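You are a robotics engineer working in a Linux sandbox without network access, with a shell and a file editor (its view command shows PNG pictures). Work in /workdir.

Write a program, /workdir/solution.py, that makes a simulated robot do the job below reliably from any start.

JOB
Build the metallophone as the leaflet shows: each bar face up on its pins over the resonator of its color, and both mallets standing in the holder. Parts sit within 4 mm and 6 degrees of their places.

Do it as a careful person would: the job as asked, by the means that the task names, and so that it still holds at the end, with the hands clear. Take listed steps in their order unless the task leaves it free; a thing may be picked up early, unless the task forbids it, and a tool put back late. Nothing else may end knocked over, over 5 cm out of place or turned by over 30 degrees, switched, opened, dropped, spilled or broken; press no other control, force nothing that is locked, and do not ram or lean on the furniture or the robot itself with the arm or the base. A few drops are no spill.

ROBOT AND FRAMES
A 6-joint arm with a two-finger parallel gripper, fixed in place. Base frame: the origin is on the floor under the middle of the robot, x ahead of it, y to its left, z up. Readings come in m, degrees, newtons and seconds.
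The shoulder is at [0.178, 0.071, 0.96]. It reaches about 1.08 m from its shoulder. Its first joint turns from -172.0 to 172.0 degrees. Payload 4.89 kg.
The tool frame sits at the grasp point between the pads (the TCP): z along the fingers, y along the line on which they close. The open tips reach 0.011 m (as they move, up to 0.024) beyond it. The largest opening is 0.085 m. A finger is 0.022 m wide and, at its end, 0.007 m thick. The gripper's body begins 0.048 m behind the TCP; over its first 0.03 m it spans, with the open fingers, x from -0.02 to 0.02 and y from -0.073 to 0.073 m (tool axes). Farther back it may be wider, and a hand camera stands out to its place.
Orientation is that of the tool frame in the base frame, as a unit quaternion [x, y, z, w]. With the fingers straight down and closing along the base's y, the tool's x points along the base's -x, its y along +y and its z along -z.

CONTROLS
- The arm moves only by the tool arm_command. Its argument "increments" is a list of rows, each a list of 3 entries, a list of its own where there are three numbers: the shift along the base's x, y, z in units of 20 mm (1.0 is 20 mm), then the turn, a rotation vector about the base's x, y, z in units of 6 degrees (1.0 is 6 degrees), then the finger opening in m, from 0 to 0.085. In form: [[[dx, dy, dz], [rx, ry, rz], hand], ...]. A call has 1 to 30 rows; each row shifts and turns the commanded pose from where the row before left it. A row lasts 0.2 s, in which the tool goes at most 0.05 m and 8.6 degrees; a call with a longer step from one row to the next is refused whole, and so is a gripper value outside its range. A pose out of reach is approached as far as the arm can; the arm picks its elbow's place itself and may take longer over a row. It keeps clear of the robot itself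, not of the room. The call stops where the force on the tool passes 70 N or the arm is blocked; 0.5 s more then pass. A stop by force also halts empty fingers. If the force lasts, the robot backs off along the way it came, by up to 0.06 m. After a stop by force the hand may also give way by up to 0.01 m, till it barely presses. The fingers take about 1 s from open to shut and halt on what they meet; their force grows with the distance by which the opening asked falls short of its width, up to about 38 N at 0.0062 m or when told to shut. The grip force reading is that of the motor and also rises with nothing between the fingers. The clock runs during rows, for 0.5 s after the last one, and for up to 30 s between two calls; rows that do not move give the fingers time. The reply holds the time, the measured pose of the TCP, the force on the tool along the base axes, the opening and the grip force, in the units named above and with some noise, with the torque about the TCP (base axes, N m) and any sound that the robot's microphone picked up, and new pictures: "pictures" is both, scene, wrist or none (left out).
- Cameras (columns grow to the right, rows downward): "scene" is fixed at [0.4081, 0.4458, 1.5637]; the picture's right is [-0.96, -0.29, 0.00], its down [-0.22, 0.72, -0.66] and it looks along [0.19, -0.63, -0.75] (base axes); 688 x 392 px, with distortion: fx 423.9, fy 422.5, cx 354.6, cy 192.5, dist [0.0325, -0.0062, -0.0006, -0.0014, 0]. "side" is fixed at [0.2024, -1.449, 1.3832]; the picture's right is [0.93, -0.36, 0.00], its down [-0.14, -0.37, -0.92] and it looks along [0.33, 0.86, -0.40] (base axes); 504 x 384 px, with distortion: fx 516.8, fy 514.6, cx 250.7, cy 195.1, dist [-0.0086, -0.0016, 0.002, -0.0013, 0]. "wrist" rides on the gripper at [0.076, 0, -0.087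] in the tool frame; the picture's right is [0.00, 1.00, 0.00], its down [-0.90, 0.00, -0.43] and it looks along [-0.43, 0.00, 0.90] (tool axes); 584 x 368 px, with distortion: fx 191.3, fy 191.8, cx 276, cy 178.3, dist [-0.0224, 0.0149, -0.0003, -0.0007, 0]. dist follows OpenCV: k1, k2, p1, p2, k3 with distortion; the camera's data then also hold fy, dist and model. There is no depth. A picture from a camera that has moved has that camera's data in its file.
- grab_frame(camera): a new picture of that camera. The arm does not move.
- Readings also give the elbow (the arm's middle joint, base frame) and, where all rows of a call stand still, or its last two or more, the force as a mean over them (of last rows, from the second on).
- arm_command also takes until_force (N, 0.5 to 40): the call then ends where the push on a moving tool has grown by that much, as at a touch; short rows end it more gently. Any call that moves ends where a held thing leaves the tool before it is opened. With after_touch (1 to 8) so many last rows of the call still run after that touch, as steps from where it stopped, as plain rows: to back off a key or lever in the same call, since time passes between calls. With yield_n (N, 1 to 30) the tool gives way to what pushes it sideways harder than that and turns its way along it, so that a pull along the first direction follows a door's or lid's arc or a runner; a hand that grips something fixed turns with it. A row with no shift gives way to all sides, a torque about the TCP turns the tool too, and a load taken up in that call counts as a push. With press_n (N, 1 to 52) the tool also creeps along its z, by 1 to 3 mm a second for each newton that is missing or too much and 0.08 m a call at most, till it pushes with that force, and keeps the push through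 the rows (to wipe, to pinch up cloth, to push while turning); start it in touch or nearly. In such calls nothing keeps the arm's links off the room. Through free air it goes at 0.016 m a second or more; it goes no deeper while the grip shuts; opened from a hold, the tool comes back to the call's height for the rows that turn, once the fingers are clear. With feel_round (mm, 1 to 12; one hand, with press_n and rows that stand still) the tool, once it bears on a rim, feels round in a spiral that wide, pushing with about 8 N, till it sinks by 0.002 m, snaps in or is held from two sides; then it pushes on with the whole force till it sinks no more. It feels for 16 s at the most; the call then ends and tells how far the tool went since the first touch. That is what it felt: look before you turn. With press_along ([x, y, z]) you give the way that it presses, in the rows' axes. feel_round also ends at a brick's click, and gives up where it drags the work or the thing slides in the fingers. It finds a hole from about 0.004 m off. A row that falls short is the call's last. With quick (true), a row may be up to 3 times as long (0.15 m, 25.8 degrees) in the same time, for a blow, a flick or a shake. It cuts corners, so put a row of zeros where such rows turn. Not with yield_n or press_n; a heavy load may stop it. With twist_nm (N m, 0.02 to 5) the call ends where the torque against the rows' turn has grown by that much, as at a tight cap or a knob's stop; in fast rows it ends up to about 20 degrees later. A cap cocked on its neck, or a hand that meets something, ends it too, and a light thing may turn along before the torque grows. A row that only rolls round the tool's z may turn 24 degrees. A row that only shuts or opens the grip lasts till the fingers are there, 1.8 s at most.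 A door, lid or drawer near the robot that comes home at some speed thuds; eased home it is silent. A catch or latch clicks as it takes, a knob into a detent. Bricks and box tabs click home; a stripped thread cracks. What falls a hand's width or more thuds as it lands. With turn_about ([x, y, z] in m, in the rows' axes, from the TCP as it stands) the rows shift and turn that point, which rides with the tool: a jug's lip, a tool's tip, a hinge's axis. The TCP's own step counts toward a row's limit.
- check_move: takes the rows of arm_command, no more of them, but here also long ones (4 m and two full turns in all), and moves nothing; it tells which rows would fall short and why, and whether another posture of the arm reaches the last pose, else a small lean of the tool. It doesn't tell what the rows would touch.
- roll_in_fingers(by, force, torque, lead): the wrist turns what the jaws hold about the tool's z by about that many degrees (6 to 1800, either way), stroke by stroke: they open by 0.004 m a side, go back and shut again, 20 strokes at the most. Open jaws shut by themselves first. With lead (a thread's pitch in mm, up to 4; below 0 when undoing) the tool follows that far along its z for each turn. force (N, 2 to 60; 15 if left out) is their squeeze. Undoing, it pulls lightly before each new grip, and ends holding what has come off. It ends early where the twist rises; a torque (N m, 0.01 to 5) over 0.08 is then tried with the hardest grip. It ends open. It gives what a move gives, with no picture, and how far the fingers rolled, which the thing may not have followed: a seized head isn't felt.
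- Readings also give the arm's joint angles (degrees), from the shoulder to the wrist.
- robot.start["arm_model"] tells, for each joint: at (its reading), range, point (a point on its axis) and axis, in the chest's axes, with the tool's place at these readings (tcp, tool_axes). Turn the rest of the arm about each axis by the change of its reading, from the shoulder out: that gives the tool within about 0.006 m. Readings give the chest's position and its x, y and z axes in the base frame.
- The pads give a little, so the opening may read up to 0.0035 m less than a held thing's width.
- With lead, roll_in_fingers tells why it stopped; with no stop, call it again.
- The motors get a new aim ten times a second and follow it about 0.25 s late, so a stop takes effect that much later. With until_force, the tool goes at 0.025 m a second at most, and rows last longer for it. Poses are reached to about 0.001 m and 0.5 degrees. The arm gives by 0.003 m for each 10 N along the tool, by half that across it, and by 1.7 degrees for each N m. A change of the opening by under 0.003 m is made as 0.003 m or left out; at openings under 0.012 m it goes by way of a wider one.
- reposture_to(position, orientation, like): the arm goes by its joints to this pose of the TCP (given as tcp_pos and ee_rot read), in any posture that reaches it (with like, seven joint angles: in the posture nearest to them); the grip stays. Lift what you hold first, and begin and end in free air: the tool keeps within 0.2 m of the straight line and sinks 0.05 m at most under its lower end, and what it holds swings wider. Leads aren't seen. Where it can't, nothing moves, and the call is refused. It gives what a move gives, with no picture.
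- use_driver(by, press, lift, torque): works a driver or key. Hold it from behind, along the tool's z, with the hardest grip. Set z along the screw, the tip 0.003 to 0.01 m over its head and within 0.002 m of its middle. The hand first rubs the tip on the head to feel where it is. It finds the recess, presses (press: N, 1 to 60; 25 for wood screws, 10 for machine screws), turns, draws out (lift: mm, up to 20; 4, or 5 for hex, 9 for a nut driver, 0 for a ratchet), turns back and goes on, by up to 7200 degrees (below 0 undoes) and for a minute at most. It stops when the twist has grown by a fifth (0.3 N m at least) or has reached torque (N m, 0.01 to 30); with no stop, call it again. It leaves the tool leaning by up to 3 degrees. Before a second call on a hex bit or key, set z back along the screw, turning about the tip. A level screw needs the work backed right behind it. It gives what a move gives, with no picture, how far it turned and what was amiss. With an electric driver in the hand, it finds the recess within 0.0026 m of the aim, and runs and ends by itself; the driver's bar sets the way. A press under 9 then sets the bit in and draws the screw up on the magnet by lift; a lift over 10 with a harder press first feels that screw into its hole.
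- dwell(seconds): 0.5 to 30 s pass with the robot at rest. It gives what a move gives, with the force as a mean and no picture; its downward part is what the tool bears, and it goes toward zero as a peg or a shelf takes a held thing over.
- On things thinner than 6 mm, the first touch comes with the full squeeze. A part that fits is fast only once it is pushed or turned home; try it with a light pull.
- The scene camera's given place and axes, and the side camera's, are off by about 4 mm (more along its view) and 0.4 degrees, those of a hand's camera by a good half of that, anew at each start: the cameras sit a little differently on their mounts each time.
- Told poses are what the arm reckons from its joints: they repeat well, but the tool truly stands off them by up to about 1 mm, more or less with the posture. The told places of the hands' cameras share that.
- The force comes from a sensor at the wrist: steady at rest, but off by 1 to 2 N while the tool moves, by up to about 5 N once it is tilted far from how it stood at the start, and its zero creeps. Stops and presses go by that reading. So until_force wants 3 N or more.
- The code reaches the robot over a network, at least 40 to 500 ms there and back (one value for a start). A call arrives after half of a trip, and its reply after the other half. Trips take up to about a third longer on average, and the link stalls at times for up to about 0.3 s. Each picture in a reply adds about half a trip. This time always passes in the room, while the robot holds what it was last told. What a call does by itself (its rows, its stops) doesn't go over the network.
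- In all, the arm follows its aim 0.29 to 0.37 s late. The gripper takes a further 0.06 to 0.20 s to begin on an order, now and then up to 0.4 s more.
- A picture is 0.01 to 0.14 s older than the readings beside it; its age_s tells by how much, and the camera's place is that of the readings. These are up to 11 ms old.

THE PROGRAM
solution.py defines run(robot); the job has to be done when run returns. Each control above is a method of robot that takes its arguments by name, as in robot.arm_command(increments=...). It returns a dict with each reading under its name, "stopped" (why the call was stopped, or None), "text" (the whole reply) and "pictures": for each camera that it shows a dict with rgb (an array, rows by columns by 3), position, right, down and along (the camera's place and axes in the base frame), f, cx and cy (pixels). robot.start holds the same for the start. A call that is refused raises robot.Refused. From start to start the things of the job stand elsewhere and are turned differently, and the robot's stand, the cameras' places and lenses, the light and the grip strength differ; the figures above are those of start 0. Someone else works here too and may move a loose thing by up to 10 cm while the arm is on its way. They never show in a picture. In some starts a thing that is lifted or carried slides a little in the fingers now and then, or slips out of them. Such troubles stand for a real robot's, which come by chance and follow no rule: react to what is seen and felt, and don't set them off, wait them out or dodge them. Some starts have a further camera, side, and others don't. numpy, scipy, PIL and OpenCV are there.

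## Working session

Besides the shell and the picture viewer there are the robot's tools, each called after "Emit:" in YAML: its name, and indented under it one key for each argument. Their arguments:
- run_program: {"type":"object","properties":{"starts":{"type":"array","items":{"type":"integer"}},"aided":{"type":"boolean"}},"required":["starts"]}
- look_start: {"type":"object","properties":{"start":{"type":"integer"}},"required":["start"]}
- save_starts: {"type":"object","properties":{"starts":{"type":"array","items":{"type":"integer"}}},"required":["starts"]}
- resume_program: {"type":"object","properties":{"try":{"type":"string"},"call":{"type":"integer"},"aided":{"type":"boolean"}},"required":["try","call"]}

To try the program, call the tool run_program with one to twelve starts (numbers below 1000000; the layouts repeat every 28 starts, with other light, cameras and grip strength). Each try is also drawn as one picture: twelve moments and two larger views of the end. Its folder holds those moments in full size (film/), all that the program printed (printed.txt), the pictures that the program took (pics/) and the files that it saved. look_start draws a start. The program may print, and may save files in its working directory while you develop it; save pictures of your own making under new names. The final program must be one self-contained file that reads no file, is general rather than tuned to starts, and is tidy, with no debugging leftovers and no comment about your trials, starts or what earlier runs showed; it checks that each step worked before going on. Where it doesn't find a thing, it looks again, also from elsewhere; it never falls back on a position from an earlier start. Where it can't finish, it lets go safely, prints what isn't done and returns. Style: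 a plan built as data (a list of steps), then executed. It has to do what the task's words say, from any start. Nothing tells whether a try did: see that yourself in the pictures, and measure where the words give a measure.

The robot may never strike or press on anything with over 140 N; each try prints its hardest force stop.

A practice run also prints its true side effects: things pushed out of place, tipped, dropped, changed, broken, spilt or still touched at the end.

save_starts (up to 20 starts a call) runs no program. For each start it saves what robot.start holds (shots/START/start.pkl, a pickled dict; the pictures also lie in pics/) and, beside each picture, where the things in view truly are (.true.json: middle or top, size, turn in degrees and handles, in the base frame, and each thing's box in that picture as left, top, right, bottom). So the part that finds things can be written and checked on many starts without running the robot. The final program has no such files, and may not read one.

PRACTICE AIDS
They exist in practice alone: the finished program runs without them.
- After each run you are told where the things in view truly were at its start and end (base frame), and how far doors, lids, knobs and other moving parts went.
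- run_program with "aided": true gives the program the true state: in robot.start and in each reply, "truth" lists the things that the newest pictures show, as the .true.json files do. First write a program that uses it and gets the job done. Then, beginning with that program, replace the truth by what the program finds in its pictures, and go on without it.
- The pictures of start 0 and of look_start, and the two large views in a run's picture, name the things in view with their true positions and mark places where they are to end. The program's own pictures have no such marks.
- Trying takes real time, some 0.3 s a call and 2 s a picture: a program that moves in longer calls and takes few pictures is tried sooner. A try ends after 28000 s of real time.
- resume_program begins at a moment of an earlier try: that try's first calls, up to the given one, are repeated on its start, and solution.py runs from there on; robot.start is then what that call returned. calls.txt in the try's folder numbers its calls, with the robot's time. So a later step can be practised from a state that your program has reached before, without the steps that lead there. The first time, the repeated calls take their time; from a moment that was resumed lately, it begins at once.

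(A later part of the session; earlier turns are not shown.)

```bash
cd /workdir && cat src/a_head.py src/b_shapes.py src/b_things.py
```

```text
"""Build the metallophone: resonators, pin rails, tone bars and mallets, in the leaflet's order.

Every part has a small 3D model. Parts are found by searching the pictures for their outlines and
colours, and measured by fitting the model's edges to the hand camera's pictures. Grasps are chosen
with a model of the arm and the hand, so that they reach and stay clear at both ends of a carry.
Lengths are in metres and angles in degrees unless a name says otherwise.
"""
from collections import namedtuple
from functools import cached_property
from itertools import product

import cv2
import numpy as np
from scipy.spatial.transform import Rotation

MM = 0.001
X, Y, Z = np.eye(3)


# ---------------------------------------------------------------- poses

def unit(v):
    return v / np.maximum(np.linalg.norm(v, axis=-1, keepdims=True), 1e-12)


def turn(axis, degrees):
    return Rotation.from_rotvec(np.radians(degrees)[..., None] * axis).as_matrix()


def rotvec(rotation):
    return Rotation.from_matrix(rotation).as_rotvec(degrees=True)


def pose(position=(0, 0, 0), rotation=np.eye(3)):
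    """A 4 x 4 pose, or a stack of them."""
    position, rotation = np.asarray(position, float), np.asarray(rotation, float)
    out = np.zeros(np.broadcast_shapes(position.shape[:-1], rotation.shape[:-2]) + (4, 4))
    out[..., :3, :3], out[..., :3, 3], out[..., 3, 3] = rotation, position, 1
    return out


def inverse(T):
    back = np.swapaxes(T[..., :3, :3], -1, -2)
    return pose(-(back @ T[..., :3, 3:])[..., 0], back)


def apply(T, points):
    return np.asarray(points, float) @ np.swapaxes(T[..., :3, :3], -1, -2) + T[..., None, :3, 3]


def shifted(T, by):
    return pose(T[..., :3, 3] + by, T[..., :3, :3])


def nudge(step):
    """The pose of a small step: a shift in metres, then a rotation vector in radians."""
    return pose(step[:3], Rotation.from_rotvec(step[3:]).as_matrix())


def step_of(T):
    return np.r_[T[:3, 3], Rotation.from_matrix(T[:3, :3]).as_rotvec()]


def axes_from(z, x):
    """The rotation with this z axis and with its x axis as near to x as can be."""
    z = unit(np.asarray(z, float))
    y = unit(np.cross(z, x))
    return np.stack(np.broadcast_arrays(np.cross(y, z), y, z), -1)


def angle(a, b):
    return np.degrees(np.arccos(np.clip(np.sum(unit(a) * unit(b), -1), -1, 1)))


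# ---------------------------------------------------------------- models of the things

Outline = namedtuple('Outline', 'places tangents outs tones weights')


class Shape:
    """Solids (boxes, and rods along z), with the edges and colours that a picture shows of them.

    It is built in millimetres. An edge has a tone: -1 where the feature is darker than what
    surrounds it, +1 where it is lighter, 0 for either.
    """

    def __init__(self):
        self.boxes, self.rods, self.colours = np.zeros((0, 6)), np.zeros((0, 5)), {}
        self.edges, self.flanks = np.zeros((0, 14)), np.zeros((0, 9))

    def _edge(self, places, tangents, outs, faces, tone, weight):
        columns = np.broadcast_arrays(places * MM, tangents, outs, faces)
        self.edges = np.r_[self.edges, np.hstack(columns + (np.tile([tone, weight], (len(places), 1)),))]

    def _flank(self, middle, axis, radius, tone):
        self.flanks = np.r_[self.flanks, [[*np.multiply(middle, MM), *axis, side * radius * MM, tone, 1] for side in (-1, 1)]]

    def line(self, a, b, faces=(Z, Z), weight=1.0):
        a, b = np.array(a, float), np.array(b, float)
        count = max(2, round(np.linalg.norm(b - a) / 4))
        self._edge(a + np.outer((np.arange(count) + 0.5) / count, b - a), unit(b - a), *faces, 0, weight)

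    def circle(self, centre, radius, face=Z, tone=0):
        count = 12 if radius < 7 else 28
        outs = turn(Z, 360 * (np.arange(count) + 0.5) / count) @ X
        self._edge(centre + radius * outs, np.cross(Z, outs), outs, face, tone, 1)

    def box(self, xs, ys, zs, weight=1.0):
        low, high = np.array([sorted(xs), sorted(ys), sorted(zs)], float).T
        self.boxes = np.r_[self.boxes, [np.r_[low + high, high - low] * MM / 2]]
        for corner, axis in product(product((0, 1), repeat=3), range(3)):
            if weight and not corner[axis] and high[axis] - low[axis] > 4:
                a, faces = np.where(corner, high, low), np.delete(np.diag(2.0 * np.array(corner) - 1), axis, 0)
                self.line(a, np.where(np.arange(3) == axis, high, a), faces, weight)

    def rod(self, x, y, zs, radius, tone=0):
        self.rods = np.r_[self.rods, [np.array([x, y, np.mean(zs), radius, np.ptp(zs) / 2]) * MM]]
        count = max(3, round(np.ptp(zs) / 3))
        for z in min(zs) + np.ptp(zs) * (np.arange(count) + 0.5) / count:
            self._flank((x, y, z), Z, radius, tone)

    def ball(self, z, radius):
        self.rods = np.r_[self.rods, [np.array([0, 0, z, 0.9 * radius, 0.8 * radius]) * MM]]
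        for axis in product((-1, 0, 1), (-1, 0, 1), (0.2, 1.2)):
            self._flank((0, 0, z), unit(np.array(axis)), radius, -1)

    def paint(self, colour, xs, ys, zs):
        self.colours[colour] = np.array(list(product(xs, ys, zs))) * MM

    def outline(self, eye, stride=1):
        """The edge points for an eye at this place, or for each of several; those turned away weigh nothing."""
        eye, edges, flanks = eye[..., None, :], self.edges[::stride], self.flanks[::stride]
        sight = eye - edges[:, :3]
        facing = np.maximum(np.sum(sight * edges[:, 6:9], -1), np.sum(sight * edges[:, 9:12], -1)) > 0
        fixed = [np.broadcast_to(edges[:, k:k + 3], sight.shape) for k in (0, 3, 6)]
        axes, radii = flanks[:, 3:6], flanks[:, 6:7]
        across = np.cross(axes, eye - flanks[:, :3])
        share = np.minimum(np.abs(radii) / np.maximum(np.linalg.norm(across, axis=-1, keepdims=True), 1e-9), 0.999)
        outs = share * np.cross(unit(across), axes) + np.sign(radii) * np.sqrt(1 - share ** 2) * unit(across)
        rounded = [flanks[:, :3] + np.abs(radii) * outs, np.broadcast_to(axes, outs.shape), outs]
        return Outline(*(np.concatenate(pair, -2) for pair in zip(fixed, rounded)), np.r_[edges[:, 12], flanks[:, 7]],
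                       np.concatenate([facing * edges[:, 13], np.ones(outs.shape[:-1])], -1))

    def hides(self, eye, points, skin):
        """Which points lie behind the solids, taken as thinner by skin, for an eye at this place."""
        rays = points - eye
        rays[np.abs(rays) < 1e-9] = 1e-9
        hidden = np.zeros(len(points), bool)
        for box in self.boxes:
            a, b = (box[:3] - box[3:] + skin - eye) / rays, (box[:3] + box[3:] - skin - eye) / rays
            enter, leave = np.minimum(a, b).max(1), np.maximum(a, b).min(1)
            hidden |= (enter < leave) & (enter < 1) & (leave > 0)
        flat = np.sum(rays[:, :2] ** 2, 1)
        for x, y, z, radius, half in self.rods:
            offset = eye[:2] - (x, y)
            middle = -(rays[:, :2] @ offset) / flat
            square = middle ** 2 - (offset @ offset - (radius - skin) ** 2) / flat
            span = np.sqrt(np.maximum(square, 0))
            a, b = (z - half + skin - eye[2]) / rays[:, 2], (z + half - skin - eye[2]) / rays[:, 2]
            enter, leave = np.maximum(middle - span, np.minimum(a, b)), np.minimum(middle + span, np.maximum(a, b))
            hidden |= (square > 0) & (enter < leave) & (enter < 1) & (leave > 0)
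        return hidden

    def distance(self, points):
        """How far the points are from the solids; below zero inside them."""
        overs = [np.abs(points - box[:3]) - box[3:] for box in self.boxes]
        for x, y, z, radius, half in self.rods:
            overs.append(np.stack([np.hypot(points[..., 0] - x, points[..., 1] - y) - radius,
                                   np.abs(points[..., 2] - z) - half], -1))
        return np.min([np.linalg.norm(np.maximum(over, 0), axis=-1) + np.minimum(over.max(-1), 0)
                       for over in overs], 0)

    @cached_property
    def bounds(self):
        """The middle and the half sizes of the box around all solids."""
        middles = np.r_[self.boxes[:, :3], self.rods[:, :3]]
        halves = np.r_[self.boxes[:, 3:], self.rods[:, [3, 3, 4]]]
        low, high = (middles - halves).min(0), (middles + halves).max(0)
        return (low + high) / 2, (high - low) / 2

    @cached_property
    def skin(self):
        """Points spread over the solids' surfaces."""
        rings = turn(Z, np.arange(0, 360, 45)) @ X
        found = [self.edges[::3, :3]]
        for x, y, z, radius, half in self.rods:
            found += [(x, y, z + level) + radius * rings for level in np.linspace(-half, half, 2 + int(half / 0.008))]
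        return np.concatenate(found)

    @cached_property
    def core(self):
        """Points spread through the solids."""
        middle, half = self.bounds
        points = middle + half * np.random.default_rng(0).uniform(-1, 1, (4000, 3))
        return points[self.distance(points) < -0.5 * MM][:60]

    def surface(self, random, count):
        """Random points on and in the solids."""
        points = self.bounds[0] + self.bounds[1] * random.uniform(-1, 1, (count, 3))
        return points[self.distance(points) < 0][:int(count * min(1, self.bounds[1].max() / 0.2) ** 3)]


class Body:
    """A shape at a pose, which is None until it has been found."""

    stances = [np.eye(3)]  # the ways it lies on a flat top, with its length along x
    repeats = ()  # shifts along its x axis that leave it looking much the same

    def __init__(self, name, shape, at=None):
        self.name, self.shape, self.pose = name, shape, at

    @property
    def middle(self):
        return apply(self.pose, [self.shape.bounds[0]])[0]

    def distance(self, points, limit=0.03):
        """How far the points are from this body, up to the limit."""
        local, (middle, half) = apply(inverse(self.pose), points), self.shape.bounds
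        near = np.all(np.abs(local - middle) < half + np.asarray(limit)[..., None], -1)
        found = np.full(near.shape, np.inf)
        if near.any():
            found[near] = self.shape.distance(local[near])
        return np.minimum(found, limit)

    def hides(self, eye, points, skin):
        back = inverse(self.pose)
        local, eye = apply(back, points), apply(back, [eye])[0]
        middle, half = self.shape.bounds
        near = np.linalg.norm(np.cross(unit(local - eye), middle - eye), axis=1) < np.linalg.norm(half)
        hidden = np.zeros(len(points), bool)
        if near.any():
            hidden[near] = self.shape.hides(eye, local[near], skin)
        return hidden


# The kit, in millimetres. The frame's origin is on the mat under the middle of its row of holes,
# and its y axis points to its wide end.
NOTES = [('red', 'low C', 0), ('orange', 'D', 2), ('yellow', 'E', 4), ('green', 'F', 5),
         ('blue', 'G', 7), ('purple', 'A', 9), ('pink', 'B', 11), ('white', 'high C', 12)]
HOLE_ROW = 140 - 40.0 * np.arange(8)
FRAME_TOP, HOLDER_TOP, HOLDER_FLOOR, MAT_THICKNESS = 75, 53, 8, 9
PEG_Y, PEG_HEIGHT, RAIL_SLANT = 171, 12, 0.0588
COLLAR, FELT_TOP, PIN_TOP, BAR_THICKNESS = 12, 16, 33, 8
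MALLET_X, MALLET_Y = 24, -200


def rail_x(y):
    """How far the rails run from the frame's middle line."""
    return 46.25 + RAIL_SLANT * y


class Frame(Body):
    stances = [turn(Z, 90)]

    def __init__(self):
        shape = Shape()
        shape.box((-26, 26), (-161, 161), (FRAME_TOP - 10, FRAME_TOP), 0.5)
        shape.box((-76, 76), (161, 181), (0, FRAME_TOP), 0.5)
        shape.box((-55.5, 55.5), (-161, -181), (0, FRAME_TOP), 0.5)
        shape.box((-42, 42), (-181, -218), (0, HOLDER_TOP), 0.5)
        for side in (-1, 1):
            shape.box((side * 34, side * 44), (-161, 161), (6, 16), 0)
            shape.circle((side * MALLET_X, MALLET_Y, HOLDER_TOP), 4.4, tone=-1)
            for y in (PEG_Y, -PEG_Y):
                shape.rod(side * rail_x(y), y, (FRAME_TOP, FRAME_TOP + PEG_HEIGHT - 1), 3, 1)
        for y in HOLE_ROW:
            shape.circle((0, y, FRAME_TOP), 13.6)
        shape.paint('walnut', (-20, 20), np.linspace(-200, 170, 12), [FRAME_TOP - 7])
        super().__init__('frame', shape)


class Mat(Body):
    def __init__(self):
        shape = Shape()
        shape.box((-439.5, 439.5), (-168, 168), (-MAT_THICKNESS, 0))
        shape.paint('grey', np.linspace(-425, 425, 7), (-155, 155), [0])
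        super().__init__('mat', shape)


class Leaflet(Body):
    stances = [turn(X, 60)]

    def __init__(self):
        shape = Shape()
        shape.box((-210, 210), (0, 297), (-3, 0))
        shape.box((-209, 209), (1, 296), (-60, -1), 0)
        shape.paint('white', np.linspace(-203, 203, 5), (6, 100, 200, 291), [0])
        super().__init__('leaflet', shape)
```

```bash
cd /workdir && cat src/c_0hand.py src/c_parts.py src/d_vision.py
```

```text
# ---------------------------------------------------------------- model of the robot

OPEN = 0.085
HAND_CAMERA = pose((0.0756, 0, -0.0866), axes_from((-0.431, 0, 0.9024), Y))
SHOULDER = np.array([0.06, 0, 0.96])
SIDE_STEP, WRIST_LINK, TOOL_LINK, LONGEST_SPAN = 0.134, 0.1, 0.242, 0.808

Posture = namedtuple('Posture', 'wrist across out forearm span roll lean')


def fingertip(opening):
    """How far the fingertips reach beyond the TCP at this opening."""
    return np.sqrt(0.0575 ** 2 - (opening / 2 - 0.0057) ** 2) - 0.033


def hand_links(opening):
    """One finger's links as (y, z) of both ends, half their thickness, and half their width along x."""
    pad, tip = opening / 2, fingertip(opening)
    knuckle, heel = (pad + 0.0075, tip - 0.0445), (pad + 0.0255, tip - 0.051)
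    crank = (0.055 + 0.007 * opening / OPEN, -0.0635 - 0.0235 * opening / OPEN)
    return [((pad + 0.0037, tip - 0.0037), (pad + 0.0037, tip - 0.036), 0.0037, 0.011),
            ((pad + 0.008, tip - 0.041), heel, 0.007, 0.0135),
            (knuckle, (0.0132, -0.0775), 0.007, 0.0195),
            (heel, crank, 0.007, 0.0135),
            (crank, (0.0306, -0.0835), 0.007, 0.0135)]


def hand_blocks(opening):
    """Corners of the blocks that make up the hand, in the tool's frame."""
    blocks = [np.array(list(product((-0.02, 0.02), (-0.03, 0.03), (-0.063, -0.08)))),
              np.array(list(product((-0.032, 0.032), (-0.042, 0.042), (-0.074, -0.09))))]
    for (a, b, thick, wide), side in product(hand_links(opening), (-1, 1)):
        along = unit(np.subtract(b, a)) * thick
        across = np.array([along[1], -along[0]])
        ends = [end + sign * across for end in (a - along, b + along) for sign in (-1, 1)]
        blocks.append(np.array([(x, side * y, z) for y, z in ends for x in (-wide, wide)]))
    return blocks


def hand_balls(opening):
    """The hand as balls (x, y, z, radius) in the tool's frame, the bulky parts with room to spare."""
    balls = [(0, 0, -0.1, 0.046), (0, 0, -0.135, 0.052), (0, 0, -0.18, 0.055), (0, 0, -TOOL_LINK, 0.065),
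             (0.081, 0, -0.098, 0.027), (0.055, 0, -0.125, 0.025), (-0.05, 0, -0.125, 0.027)]
    links = hand_links(opening)
    for side in (-1, 1):
        balls += [(x, side * (opening / 2 + y), fingertip(opening), 0) for x in (-0.011, 0, 0.011) for y in (0, 0.007)]
        for index, (a, b, thick, wide) in enumerate(links):
            spare = 2 * MM if index else 0
            balls += [(x, side * y, z, thick + spare) for y, z in np.linspace(a, b, (5, 2, 3, 3, 2)[index])
                      for x in np.linspace(thick - wide, wide - thick, 2 if index else 3)]
    return np.array(balls)


def posture(tools):
    """Where the arm's wrist stands for these tool poses, how far the arm is stretched and its last joints turned."""
    x, z = tools[..., :3, 0], tools[..., :3, 2]
    wrist = tools[..., :3, 3] - TOOL_LINK * z
    ahead, left, _ = np.moveaxis(wrist - SHOULDER, -1, 0)
    heading = np.arctan2(left, ahead) - np.arcsin(SIDE_STEP / np.maximum(np.hypot(ahead, left), SIDE_STEP))
    across = np.stack([-np.sin(heading), np.cos(heading), 0 * heading], -1)
    out = unit(np.cross(z, across))
    forearm = wrist - WRIST_LINK * out - SIDE_STEP * across
    roll = np.degrees(np.arctan2(np.sum(np.cross(x, out) * z, -1), -np.sum(x * out, -1)))
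    return Posture(wrist, across, out, forearm, np.linalg.norm(forearm - SHOULDER, axis=-1), roll, np.abs(angle(z, across) - 90))


def strain(tools):
    """How awkward these tool poses are for the arm; infinite where it cannot take them."""
    arm, tilt = posture(tools), angle(tools[..., :3, 2], -Z)
    able = (arm.span < LONGEST_SPAN) & (arm.span > 0.2) & (np.abs(arm.roll) < 168) & (arm.lean < 62) & (tilt < 93)
    return np.where(able, (np.maximum(arm.span - 0.76, 0) / 0.04) ** 2 + 0.5 * (arm.roll / 170) ** 4 + (tilt / 45) ** 2, np.inf)


def robot_balls(tools, opening):
    """The middles and radii of balls that cover the hand and the wrist."""
    hand, arm = hand_balls(opening), posture(tools)
    joints = [arm.wrist - WRIST_LINK * arm.out, arm.forearm + SIDE_STEP / 2 * arm.across, arm.forearm]
    return np.concatenate([apply(tools, hand[:, :3]), np.stack(joints, -2)], -2), np.r_[hand[:, 3], 0.065, 0.065, 0.07]


def sweep(start, end, stride, degrees=7.5):
    """Tool poses on the straight way from start to end, with the last joint turning evenly inside its range."""
    rolls = posture(np.array([start, end])).roll
    count = int(max(np.linalg.norm(end[:3, 3] - start[:3, 3]) / stride, 1e-3) + 0.999)
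    while True:
        share = np.linspace(0, 1, count + 1)[:, None]
        places, z = (start[:3, k] + share * (end[:3, k] - start[:3, k]) for k in (3, 2))
        out = posture(pose(places, axes_from(z, X + Y))).out
        way = pose(places, axes_from(z, -out) @ turn(Z, np.interp(share[:, 0], (0, 1), rolls)))
        widest = np.linalg.norm(rotvec(way[1:, :3, :3] @ np.swapaxes(way[:-1, :3, :3], 1, 2)), axis=1).max()
        if widest <= degrees:
            return way[1:]
        count = int(count * widest / degrees) + 1


# ---------------------------------------------------------------- the parts and the ways to hold them

# tools: tool poses in the part's frame that hold it alike, given its symmetry. A grip that is not
# final serves only to set the part down in a better way.
Grip = namedtuple('Grip', 'tools width cost final')
DOWN = np.diag([-1.0, 1.0, -1.0])


def tilted(degrees):
    """The tool pointing down and leaning about its closing line; above zero its camera is the lower side."""
    return turn(Y, -degrees) @ DOWN


def grip(point, rotation, width, bite, turns, cost=0.0, final=True):
    """A grip of this width whose fingertips reach by bite beyond a point of the part (all in mm)."""
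    tool = pose(np.multiply(point, MM) - rotation[:, 2] * (fingertip(width * MM) - bite * MM), rotation)
    return Grip(pose(rotation=turn(Z, np.arange(turns) * 360 / turns)) @ tool, width * MM, cost, final)


class Part(Body):
    """A loose part. Its seat is its place in the frame's axes, and it starts to engage at entry above that.

    keys are the points that engage. It may be let go up to longest_drop above its seat. rests are the ways to set it down on the mat.
    """

    longest_drop, rests, seated = 3 * MM, [np.eye(3)], False

    def __init__(self, name, shape, seat, entry, grips, keys):
        super().__init__(name, shape)
        self.seat, self.entry, self.grips, self.keys = seat, entry * MM, grips, np.array(keys) * MM


class Tube(Part):
    """A resonator along z, with its origin in the middle of its mouth."""

    def __init__(self, index):
        colour, _, semitone = NOTES[index]
        shape, length = Shape(), 81.9 / 2 ** (semitone / 12) - 3
        shape.rod(0, 0, (-COLLAR, 0), 16)
        shape.rod(0, 0, (-length, -COLLAR), 12.8)
        shape.circle((0, 0, 0), 16)
        shape.circle((0, 0, 0), 10, tone=-1)
        shape.circle((0, 0, -COLLAR), 16, -Z)
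        shape.circle((0, 0, -length), 12.8, -Z)
        shape.paint(colour, (-8.5, 8.5), (-8.5, 8.5), (-1, -COLLAR, 6 - length))
        grips = [grip((0, 0, -COLLAR / 2), tilted(tilt), 32, 4 + abs(tilt) / 20, 24, 0.4 * (tilt < 0))
                 for tilt in range(-60, 76, 5)]
        super().__init__(f'{colour} resonator', shape, pose((0, HOLE_ROW[index] * MM, (FRAME_TOP + COLLAR) * MM)),
                         length - COLLAR, grips, [(0, 0, -length)])
        self.longest_drop = min(self.entry - 10 * MM, 20 * MM)
        self.rests = [np.eye(3), turn(Y, 90 - np.degrees(np.arctan(3.2 / (length - COLLAR))))]
        self.stances = [np.eye(3), turn(X, 180), turn(Y, 90)]


class Rail(Part):
    """A pin rail along x, with its origin in the middle of its underside."""

    stances, repeats = [np.eye(3), turn(X, 90)], (-0.08, -0.04, 0.04, 0.08)
    PINS = HOLE_ROW * np.hypot(1, RAIL_SLANT)

    def __init__(self, side):
        shape = Shape()
        shape.box((-182, 182), (-8, 8), (0, 13))
        shape.box((-157.5, 157.5), (-5.5, 5.5), (13, FELT_TOP), 0.5)
        for end in (-1, 1):
            shape.circle((end * 171.3, 0, 13), 3.4, tone=-1)
        for x in self.PINS:
            shape.rod(x, 0, (FELT_TOP, PIN_TOP - 0.5), 1.9, -1)
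        shape.paint('maple', np.linspace(-178, 178, 8), (-7, 7), [3])
        shape.paint('black', self.PINS, [0], [26])
        grips = [grip((x, 0, 3 + 11 * np.sin(np.radians(abs(tilt)))), tilted(tilt), 16, 0, 2, abs(x) / 30)
                 for x in (0, -20, 20, -40, 40) for tilt in (0, -12, 12)]
        grips += [grip((x, 0, 27), turn(Z, 90) @ tilted(tilt), 3.8, 5, 2, 1, final=False)
                  for x in self.PINS[3:5] for tilt in (-50, -45, -40, 40, 45, 50)]
        seat = pose((side * rail_x(0) * MM, 0, FRAME_TOP * MM), axes_from(Z, (side * RAIL_SLANT, 1, 0)))
        super().__init__(f'{"far" if side > 0 else "near"} pin rail', shape, seat, PEG_HEIGHT, grips,
                         [(-171.3, 0, 0), (171.3, 0, 0)])


class Bar(Part):
    """A tone bar along x, with its origin in the middle of its face."""

    def __init__(self, index):
        colour, note, semitone = NOTES[index]
        shape, half = Shape(), 99.5 / 2 ** (semitone / 24)
        shape.box((-half, half), (-13, 13), (-BAR_THICKNESS, 0))
        for end in (-1, 1):
            shape.circle((end * rail_x(HOLE_ROW[index]), 0, 0), 2.7, tone=-1)
            shape.line((end * 22, -13, 0), (end * 22, 13, 0))
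        shape.paint(colour, (-18, -14, 14, 18), (-8, 8), [0])
        grips = [grip((x, 0, 11 * np.sin(np.radians(abs(tilt))) - depth), tilted(tilt), 26, 0, 2,
                      abs(x) / 10 + (BAR_THICKNESS - depth) / 3)
                 for x in (0, -12, 12) for tilt in (0, -12, 12) for depth in (BAR_THICKNESS, 5.5)]
        seat = pose((0, HOLE_ROW[index] * MM, (FRAME_TOP + FELT_TOP + BAR_THICKNESS) * MM))
        super().__init__(f'{note} bar', shape, seat, PIN_TOP - FELT_TOP, grips,
                         [(end * rail_x(HOLE_ROW[index]), 0, -BAR_THICKNESS) for end in (-1, 1)])


class Mallet(Part):
    """A mallet along z, with its origin at the end of its handle."""

    stances, rests, longest_drop = [turn(Y, 90)], [turn(Y, 87.9)], 25 * MM

    def __init__(self, side):
        shape = Shape()
        shape.rod(0, 0, (0, 179), 3.6, 1)
        shape.ball(189, 10.5)
        shape.circle((0, 0, 0), 3.6, -Z, 1)
        shape.paint('maple', [0], [0], np.linspace(4, 172, 12))
        shape.paint('black', (-4, 4), (-4, 4), (185, 193))
        grips = [grip((0, 0, z), tilted(tilt), 7.2, 6 - abs(90 - tilt) / 15, 24, abs(z - 85) / 60)
                 for z in (65, 85, 105) for tilt in range(45, 91, 5)]
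        super().__init__(f'{"far" if side > 0 else "near"} mallet', shape,
                         pose(np.array([side * MALLET_X, MALLET_Y, HOLDER_FLOOR]) * MM), HOLDER_TOP - HOLDER_FLOOR,
                         grips, [(0, 0, 0)])


# ---------------------------------------------------------------- pictures and edge fitting

# name: (hue, its tolerance, range of saturation, range of value)
COLOURS = {'red': (5, 9, (0.42, 2), (0.12, 2)), 'orange': (23, 9, (0.52, 2), (0.2, 2)),
           'yellow': (48, 13, (0.45, 2), (0.2, 2)), 'green': (109, 25, (0.22, 2), (0.06, 2)),
           'blue': (217, 20, (0.25, 2), (0.08, 2)), 'purple': (288, 28, (0.18, 2), (0.06, 2)),
           'pink': (338, 18, (0.14, 0.58), (0.2, 2)), 'white': (0, 999, (-1, 0.2), (0.5, 2)),
           'maple': (38, 22, (0.15, 0.7), (0.25, 2)), 'walnut': (24, 11, (0.2, 0.75), (0.1, 0.85)),
           'black': (0, 999, (-1, 2), (-1, 0.33)), 'grey': (0, 999, (-1, 0.3), (0.15, 0.75))}


def blot(mask, pixels):
    hull = cv2.convexHull(np.round(pixels).astype(np.int32))
    cv2.fillConvexPoly(mask, hull, 0)
    cv2.polylines(mask, [hull], True, 0, 4)


class View:
    """A picture with its camera. For the hand's camera, mount is how far it sits off its told place."""

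    def __init__(self, picture, mount=None, opening=None):
        self.rgb = np.asarray(picture['rgb'], np.float32)
        axes = np.array([picture['right'], picture['down'], picture['along']], float).T
        self.told = pose(picture['position'], Rotation.from_matrix(axes).as_matrix())
        self.focal = np.array([picture['f'], picture.get('fy', picture['f'])])
        self.centre = np.array([picture['cx'], picture['cy']])
        self.dist = np.array(picture.get('dist', np.zeros(5)), float)
        self.mount, self.slack = mount, np.eye(4)
        self.clear = np.zeros(self.rgb.shape[:2], np.uint8)
        self.clear[3:-3, 3:-3] = 1
        for corners in [] if opening is None else hand_blocks(opening):
            local = apply(inverse(HAND_CAMERA @ self.mount), corners)
            blot(self.clear, local[:, :2] / np.maximum(local[:, 2:], 5 * MM) * self.focal + self.centre)
        self.free = self.clear

    def leave_out(self, bodies):
        """From now on, ignore what these bodies cover as well as what the hand covers."""
        self.free = self.clear.copy()
        for body in bodies:
            pixels = self.project(apply(body.pose, body.shape.skin))
            if self.shows(pixels).any():
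                blot(self.free, pixels[np.abs(pixels - self.centre).max(1) < 450])

    @property
    def pose(self):
        return self.told @ self.slack if self.mount is None else self.told @ self.slack @ self.mount

    def project(self, points):
        """Pixels of these points; far outside the picture for those that the lens cannot see."""
        T = self.pose
        local = (points - T[:3, 3]) @ T[:3, :3]
        depth = np.maximum(local[..., 2], 1e-4)
        x, y = np.clip(local[..., 0] / depth, -9, 9), np.clip(local[..., 1] / depth, -9, 9)
        k1, k2, p1, p2, k3 = self.dist
        square = x * x + y * y
        bounded = np.minimum(square, 4)
        gain = 1 + bounded * (k1 + bounded * (k2 + bounded * k3))
        u = x * gain + 2 * p1 * x * y + p2 * (square + 2 * x * x)
        v = y * gain + 2 * p2 * x * y + p1 * (square + 2 * y * y)
        return np.where(local[..., 2:] > 1e-3, np.stack([u, v], -1) * self.focal + self.centre, -999.0)

    def cells(self, pixels):
        height, width = self.free.shape
        return np.clip(pixels[..., 1] + 0.5, 0, height - 1).astype(int), np.clip(pixels[..., 0] + 0.5, 0, width - 1).astype(int)

    def shows(self, pixels):
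        return self.free[self.cells(pixels)] > 0

    @cached_property
    def likeness(self):
        """For each named colour, how well each pixel matches it, with the picture's greys made neutral."""
        pixels = self.rgb[self.clear > 0] + 1
        top = pixels.max(1)
        greys = np.r_[pixels[(pixels.min(1) > 0.7 * top) & (top > 50) & (top < 235)], np.ones((99, 3))]
        cast = np.median(greys / greys.mean(1, keepdims=True), 0)
        hue, saturation, value = cv2.split(cv2.cvtColor((self.rgb / cast / 255).astype(np.float32), cv2.COLOR_RGB2HSV))

        def within(amount, low, high):
            return np.clip(np.minimum(amount - low, high - amount) / 0.12 + 0.5, 0, 1)

        glare = 0.3 * (self.rgb.max(2) > 250)
        return {name: np.maximum(np.exp(-(((hue - middle + 180) % 360 - 180) / width) ** 4)
                                 * within(saturation, *saturations) * within(value, *values), glare).astype(np.float16)
                for name, (middle, width, saturations, values) in COLOURS.items()}

    @cached_property
    def edge_gaps(self):
        """For eight directions, how many pixels it is to the nearest edge that runs that way."""
        smooth = cv2.GaussianBlur(self.rgb, (0, 0), 0.7)
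        du, dv = cv2.Sobel(smooth, cv2.CV_32F, 1, 0), cv2.Sobel(smooth, cv2.CV_32F, 0, 1)
        edges = cv2.Canny(du.astype(np.int16), dv.astype(np.int16), 25, 50, L2gradient=True) * self.clear > 0
        doubled = np.arctan2(-2 * np.sum(du * dv, 2), np.sum(dv * dv - du * du, 2))
        return np.array([cv2.distanceTransform(np.uint8(~edges | (np.cos(doubled - k * np.pi / 4) < 0.75)), cv2.DIST_L2, 3)
                         for k in range(8)])

    @cached_property
    def segments(self):
        """The straight edges in the picture, each as the rays to its two ends in the camera's axes."""
        channels = np.clip(self.rgb[..., ::2], 0, 255).astype(np.uint8)
        found = [cv2.createLineSegmentDetector().detect(channel)[0] for channel in cv2.split(channels)]
        ends = np.concatenate([lines for lines in found if lines is not None] + [np.zeros((1, 1, 4))]).reshape(-1, 2, 2)
        lens = np.array([[self.focal[0], 0, self.centre[0]], [0, self.focal[1], self.centre[1]], [0, 0, 1]])
        flat = cv2.undistortPoints(ends.reshape(-1, 1, 2), lens, self.dist).reshape(-1, 2, 2)
        return np.dstack([flat, np.ones((len(flat), 2))])[np.linalg.norm(ends[:, 0] - ends[:, 1], axis=1) > 18]


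def sample(image, pixels):
    """The image's values at these pixels, interpolated."""
    flat = pixels.reshape(-1, 2).astype(np.float32)
    padded = np.pad(flat, ((0, -len(flat) % 256 + 256), (0, 0))).reshape(-1, 256, 2)
    values = cv2.remap(image, padded, None, cv2.INTER_LINEAR, borderMode=cv2.BORDER_REPLICATE)
    return values.reshape(-1, *image.shape[2:])[:len(flat)].reshape(pixels.shape[:-1] + image.shape[2:])


def in_sight(view, body, points, others):
    """Which of these points of the body the view shows, with none of the others in front of them."""
    seen = view.shows(view.project(points))
    for other in others:
        if seen.any() and other is not body and other.pose is not None:
            seen[seen] = ~other.hides(view.pose[:3, 3], points[seen], 0.3 * MM)
    return seen


def visible_edges(view, body, others):
    """The body's edge points that this view shows, in the body's own frame."""
    eye = apply(inverse(body.pose), [view.pose[:3, 3]])[0]
    edges = body.shape.outline(eye)
    seen = (edges.weights > 0) & in_sight(view, body, apply(body.pose, edges.places), others)
    seen[seen] = ~body.shape.hides(eye, edges.places[seen], 0.15 * MM)
    return Outline(*(column[seen] for column in edges))


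Match = namedtuple('Match', 'points normals targets weights found')


def match_edges(view, body, others, reach):
    """For each visible edge point, the picture's edge that lies across it within about reach pixels."""
    edges = visible_edges(view, body, others)
    points = apply(body.pose, edges.places)
    pixels = view.project(points)
    along = view.project(points + 1e-4 * edges.tangents @ body.pose[:3, :3].T) - pixels
    outward = view.project(points + 1e-4 * edges.outs @ body.pose[:3, :3].T) - pixels
    spread = np.linalg.norm(along, axis=1) * 1e4 * np.linalg.norm(points - view.pose[:3, 3], axis=1) / view.focal[0]
    along = unit(along)
    normals = along[:, ::-1] * [1, -1]
    normals *= np.where(np.sum(normals * outward, 1) < 0, -1, 1)[:, None]

    steps = np.arange(-np.ceil(2 * reach) - 3, np.ceil(2 * reach) + 4) / 2
    line = pixels[:, None] + steps[:, None] * normals[:, None]
    profile = sum(sample(view.rgb, line + side * along[:, None]) for side in (-0.8, 0, 0.8)) / 3
    change = profile[:, 3:] + profile[:, 2:-1] - profile[:, 1:-2] - profile[:, :-3]
    steps, light = (steps[1:-2] + steps[2:-1]) / 2, change.mean(2)
    strength = np.sqrt(light ** 2 + 2 * np.sum((change - light[..., None]) ** 2, 2)) / 2
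    strength *= np.where(light * edges.tones[:, None] > 0, 0.15, 1)

    before, here, after = strength[:, :-2], strength[:, 1:-1], strength[:, 2:]
    merit = np.sqrt(here) * np.exp(-(steps[1:-1] / reach) ** 2) * ((here >= before) & (here > after))
    pick = (np.arange(len(points)), merit.argmax(1))
    before, here, after = before[pick], here[pick], after[pick]
    offset = steps[1:-1][pick[1]] + 0.25 * np.clip((after - before) / np.maximum(2 * here - before - after, 1e-6), -1, 1)
    found = np.clip((here - 2.5) / 7, 0, 1) * (merit[pick] > 0)
    return Match(edges.places, normals, pixels + offset[:, None] * normals, edges.weights * np.minimum(spread, 1), found)


def misfit(view, body, match):
    """How many pixels the matched points lie off their edges."""
    return np.sum((view.project(apply(body.pose, match.points)) - match.targets) * match.normals, 1)


def agreement(body, views, others):
    """The share of the body's visible outline that the pictures confirm, and how many points that is of."""
    good = total = 0.0
    for view in views:
        match = match_edges(view, body, others, 2.0)
        ranges = np.linalg.norm(apply(body.pose, match.points) - view.pose[:3, 3], axis=1)
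        weights = match.weights * np.minimum(view.focal[0] * 1.3 * MM / ranges, 1) ** 2
        good += np.sum(weights * match.found * np.exp(-(misfit(view, body, match) / 1.1) ** 2))
        total += weights.sum()
    return good / max(total, 1e-6), total


def spreads(shift, degrees):
    return np.r_[np.broadcast_to(shift, 3) * MM, np.radians(np.broadcast_to(degrees, 3))]


def fit(bodies, views, others, reaches, slack=None, mount=None, pivots=None):
    """Move bodies until their edges lie on those of the pictures.

    bodies maps each body to how far it may be off, along and about its own axes or those of its pivot.
    With slack, each camera may be off by that much, too; with mount, so may the hand camera's seat,
    in all views alike.
    """
    movers = [(body, 'pose', (pivots or {}).get(body, np.eye(4))) for body in bodies]
    movers += [(view, 'slack', np.eye(4)) for view in views if slack is not None]
    starts = [getattr(thing, name) @ pivot for thing, name, pivot in movers]
    priors = list(bodies.values()) + [slack] * (len(movers) - len(bodies)) + ([] if mount is None else [mount])
    stiffness = 1 / np.concatenate(priors) ** 2
    for reach in reaches:
        matches = [(i, body, j, view, match_edges(view, body, others, reach))
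                   for (i, body), (j, view) in product(enumerate(bodies), enumerate(views))]
        for width in (1.0 * reach, 0.6 * reach, 0.4 * reach):
            moved = [step_of(inverse(start) @ getattr(thing, name) @ pivot)
                     for (thing, name, pivot), start in zip(movers, starts)]
            moved += [] if mount is None else [step_of(views[0].mount)]
            hessian, pull = np.diag(stiffness), -stiffness * np.concatenate(moved)
            for i, body, j, view, match in matches:
                if not len(match.points):
                    continue
                points = apply(body.pose, match.points)
                pixels = view.project(points + 1e-5 * np.r_[np.zeros((1, 3)), np.eye(3)][:, None])
                error = np.sum((pixels[0] - match.targets) * match.normals, 1)
                slope = np.sum((pixels[1:] - pixels[0]) * match.normals, 2).T * 1e5
                frames = [(i, body.pose @ movers[i][2], 1)]
                frames += [] if slack is None else [(len(bodies) + j, view.told @ view.slack, -1)]
                frames += [] if mount is None else [(len(movers), view.pose, -1)]
                rows = np.hstack([sign * np.c_[slope @ T[:3, :3], np.cross(points - T[:3, 3], slope) @ T[:3, :3]]
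                                  for _, T, sign in frames])
                index = np.concatenate([6 * k + np.arange(6) for k, _, _ in frames])
                weight = match.weights * match.found / (1 + (error / width) ** 2) ** 2
                hessian[np.ix_(index, index)] += rows.T @ (rows * weight[:, None])
                pull[index] -= rows.T @ (weight * error)
            steps = np.linalg.solve(hessian, pull).reshape(-1, 6)
            for (thing, name, pivot), step in zip(movers, steps):
                setattr(thing, name, getattr(thing, name) @ pivot @ nudge(step) @ inverse(pivot))
            if mount is not None:
                views[0].mount[:] = views[0].mount @ nudge(steps[-1])
```

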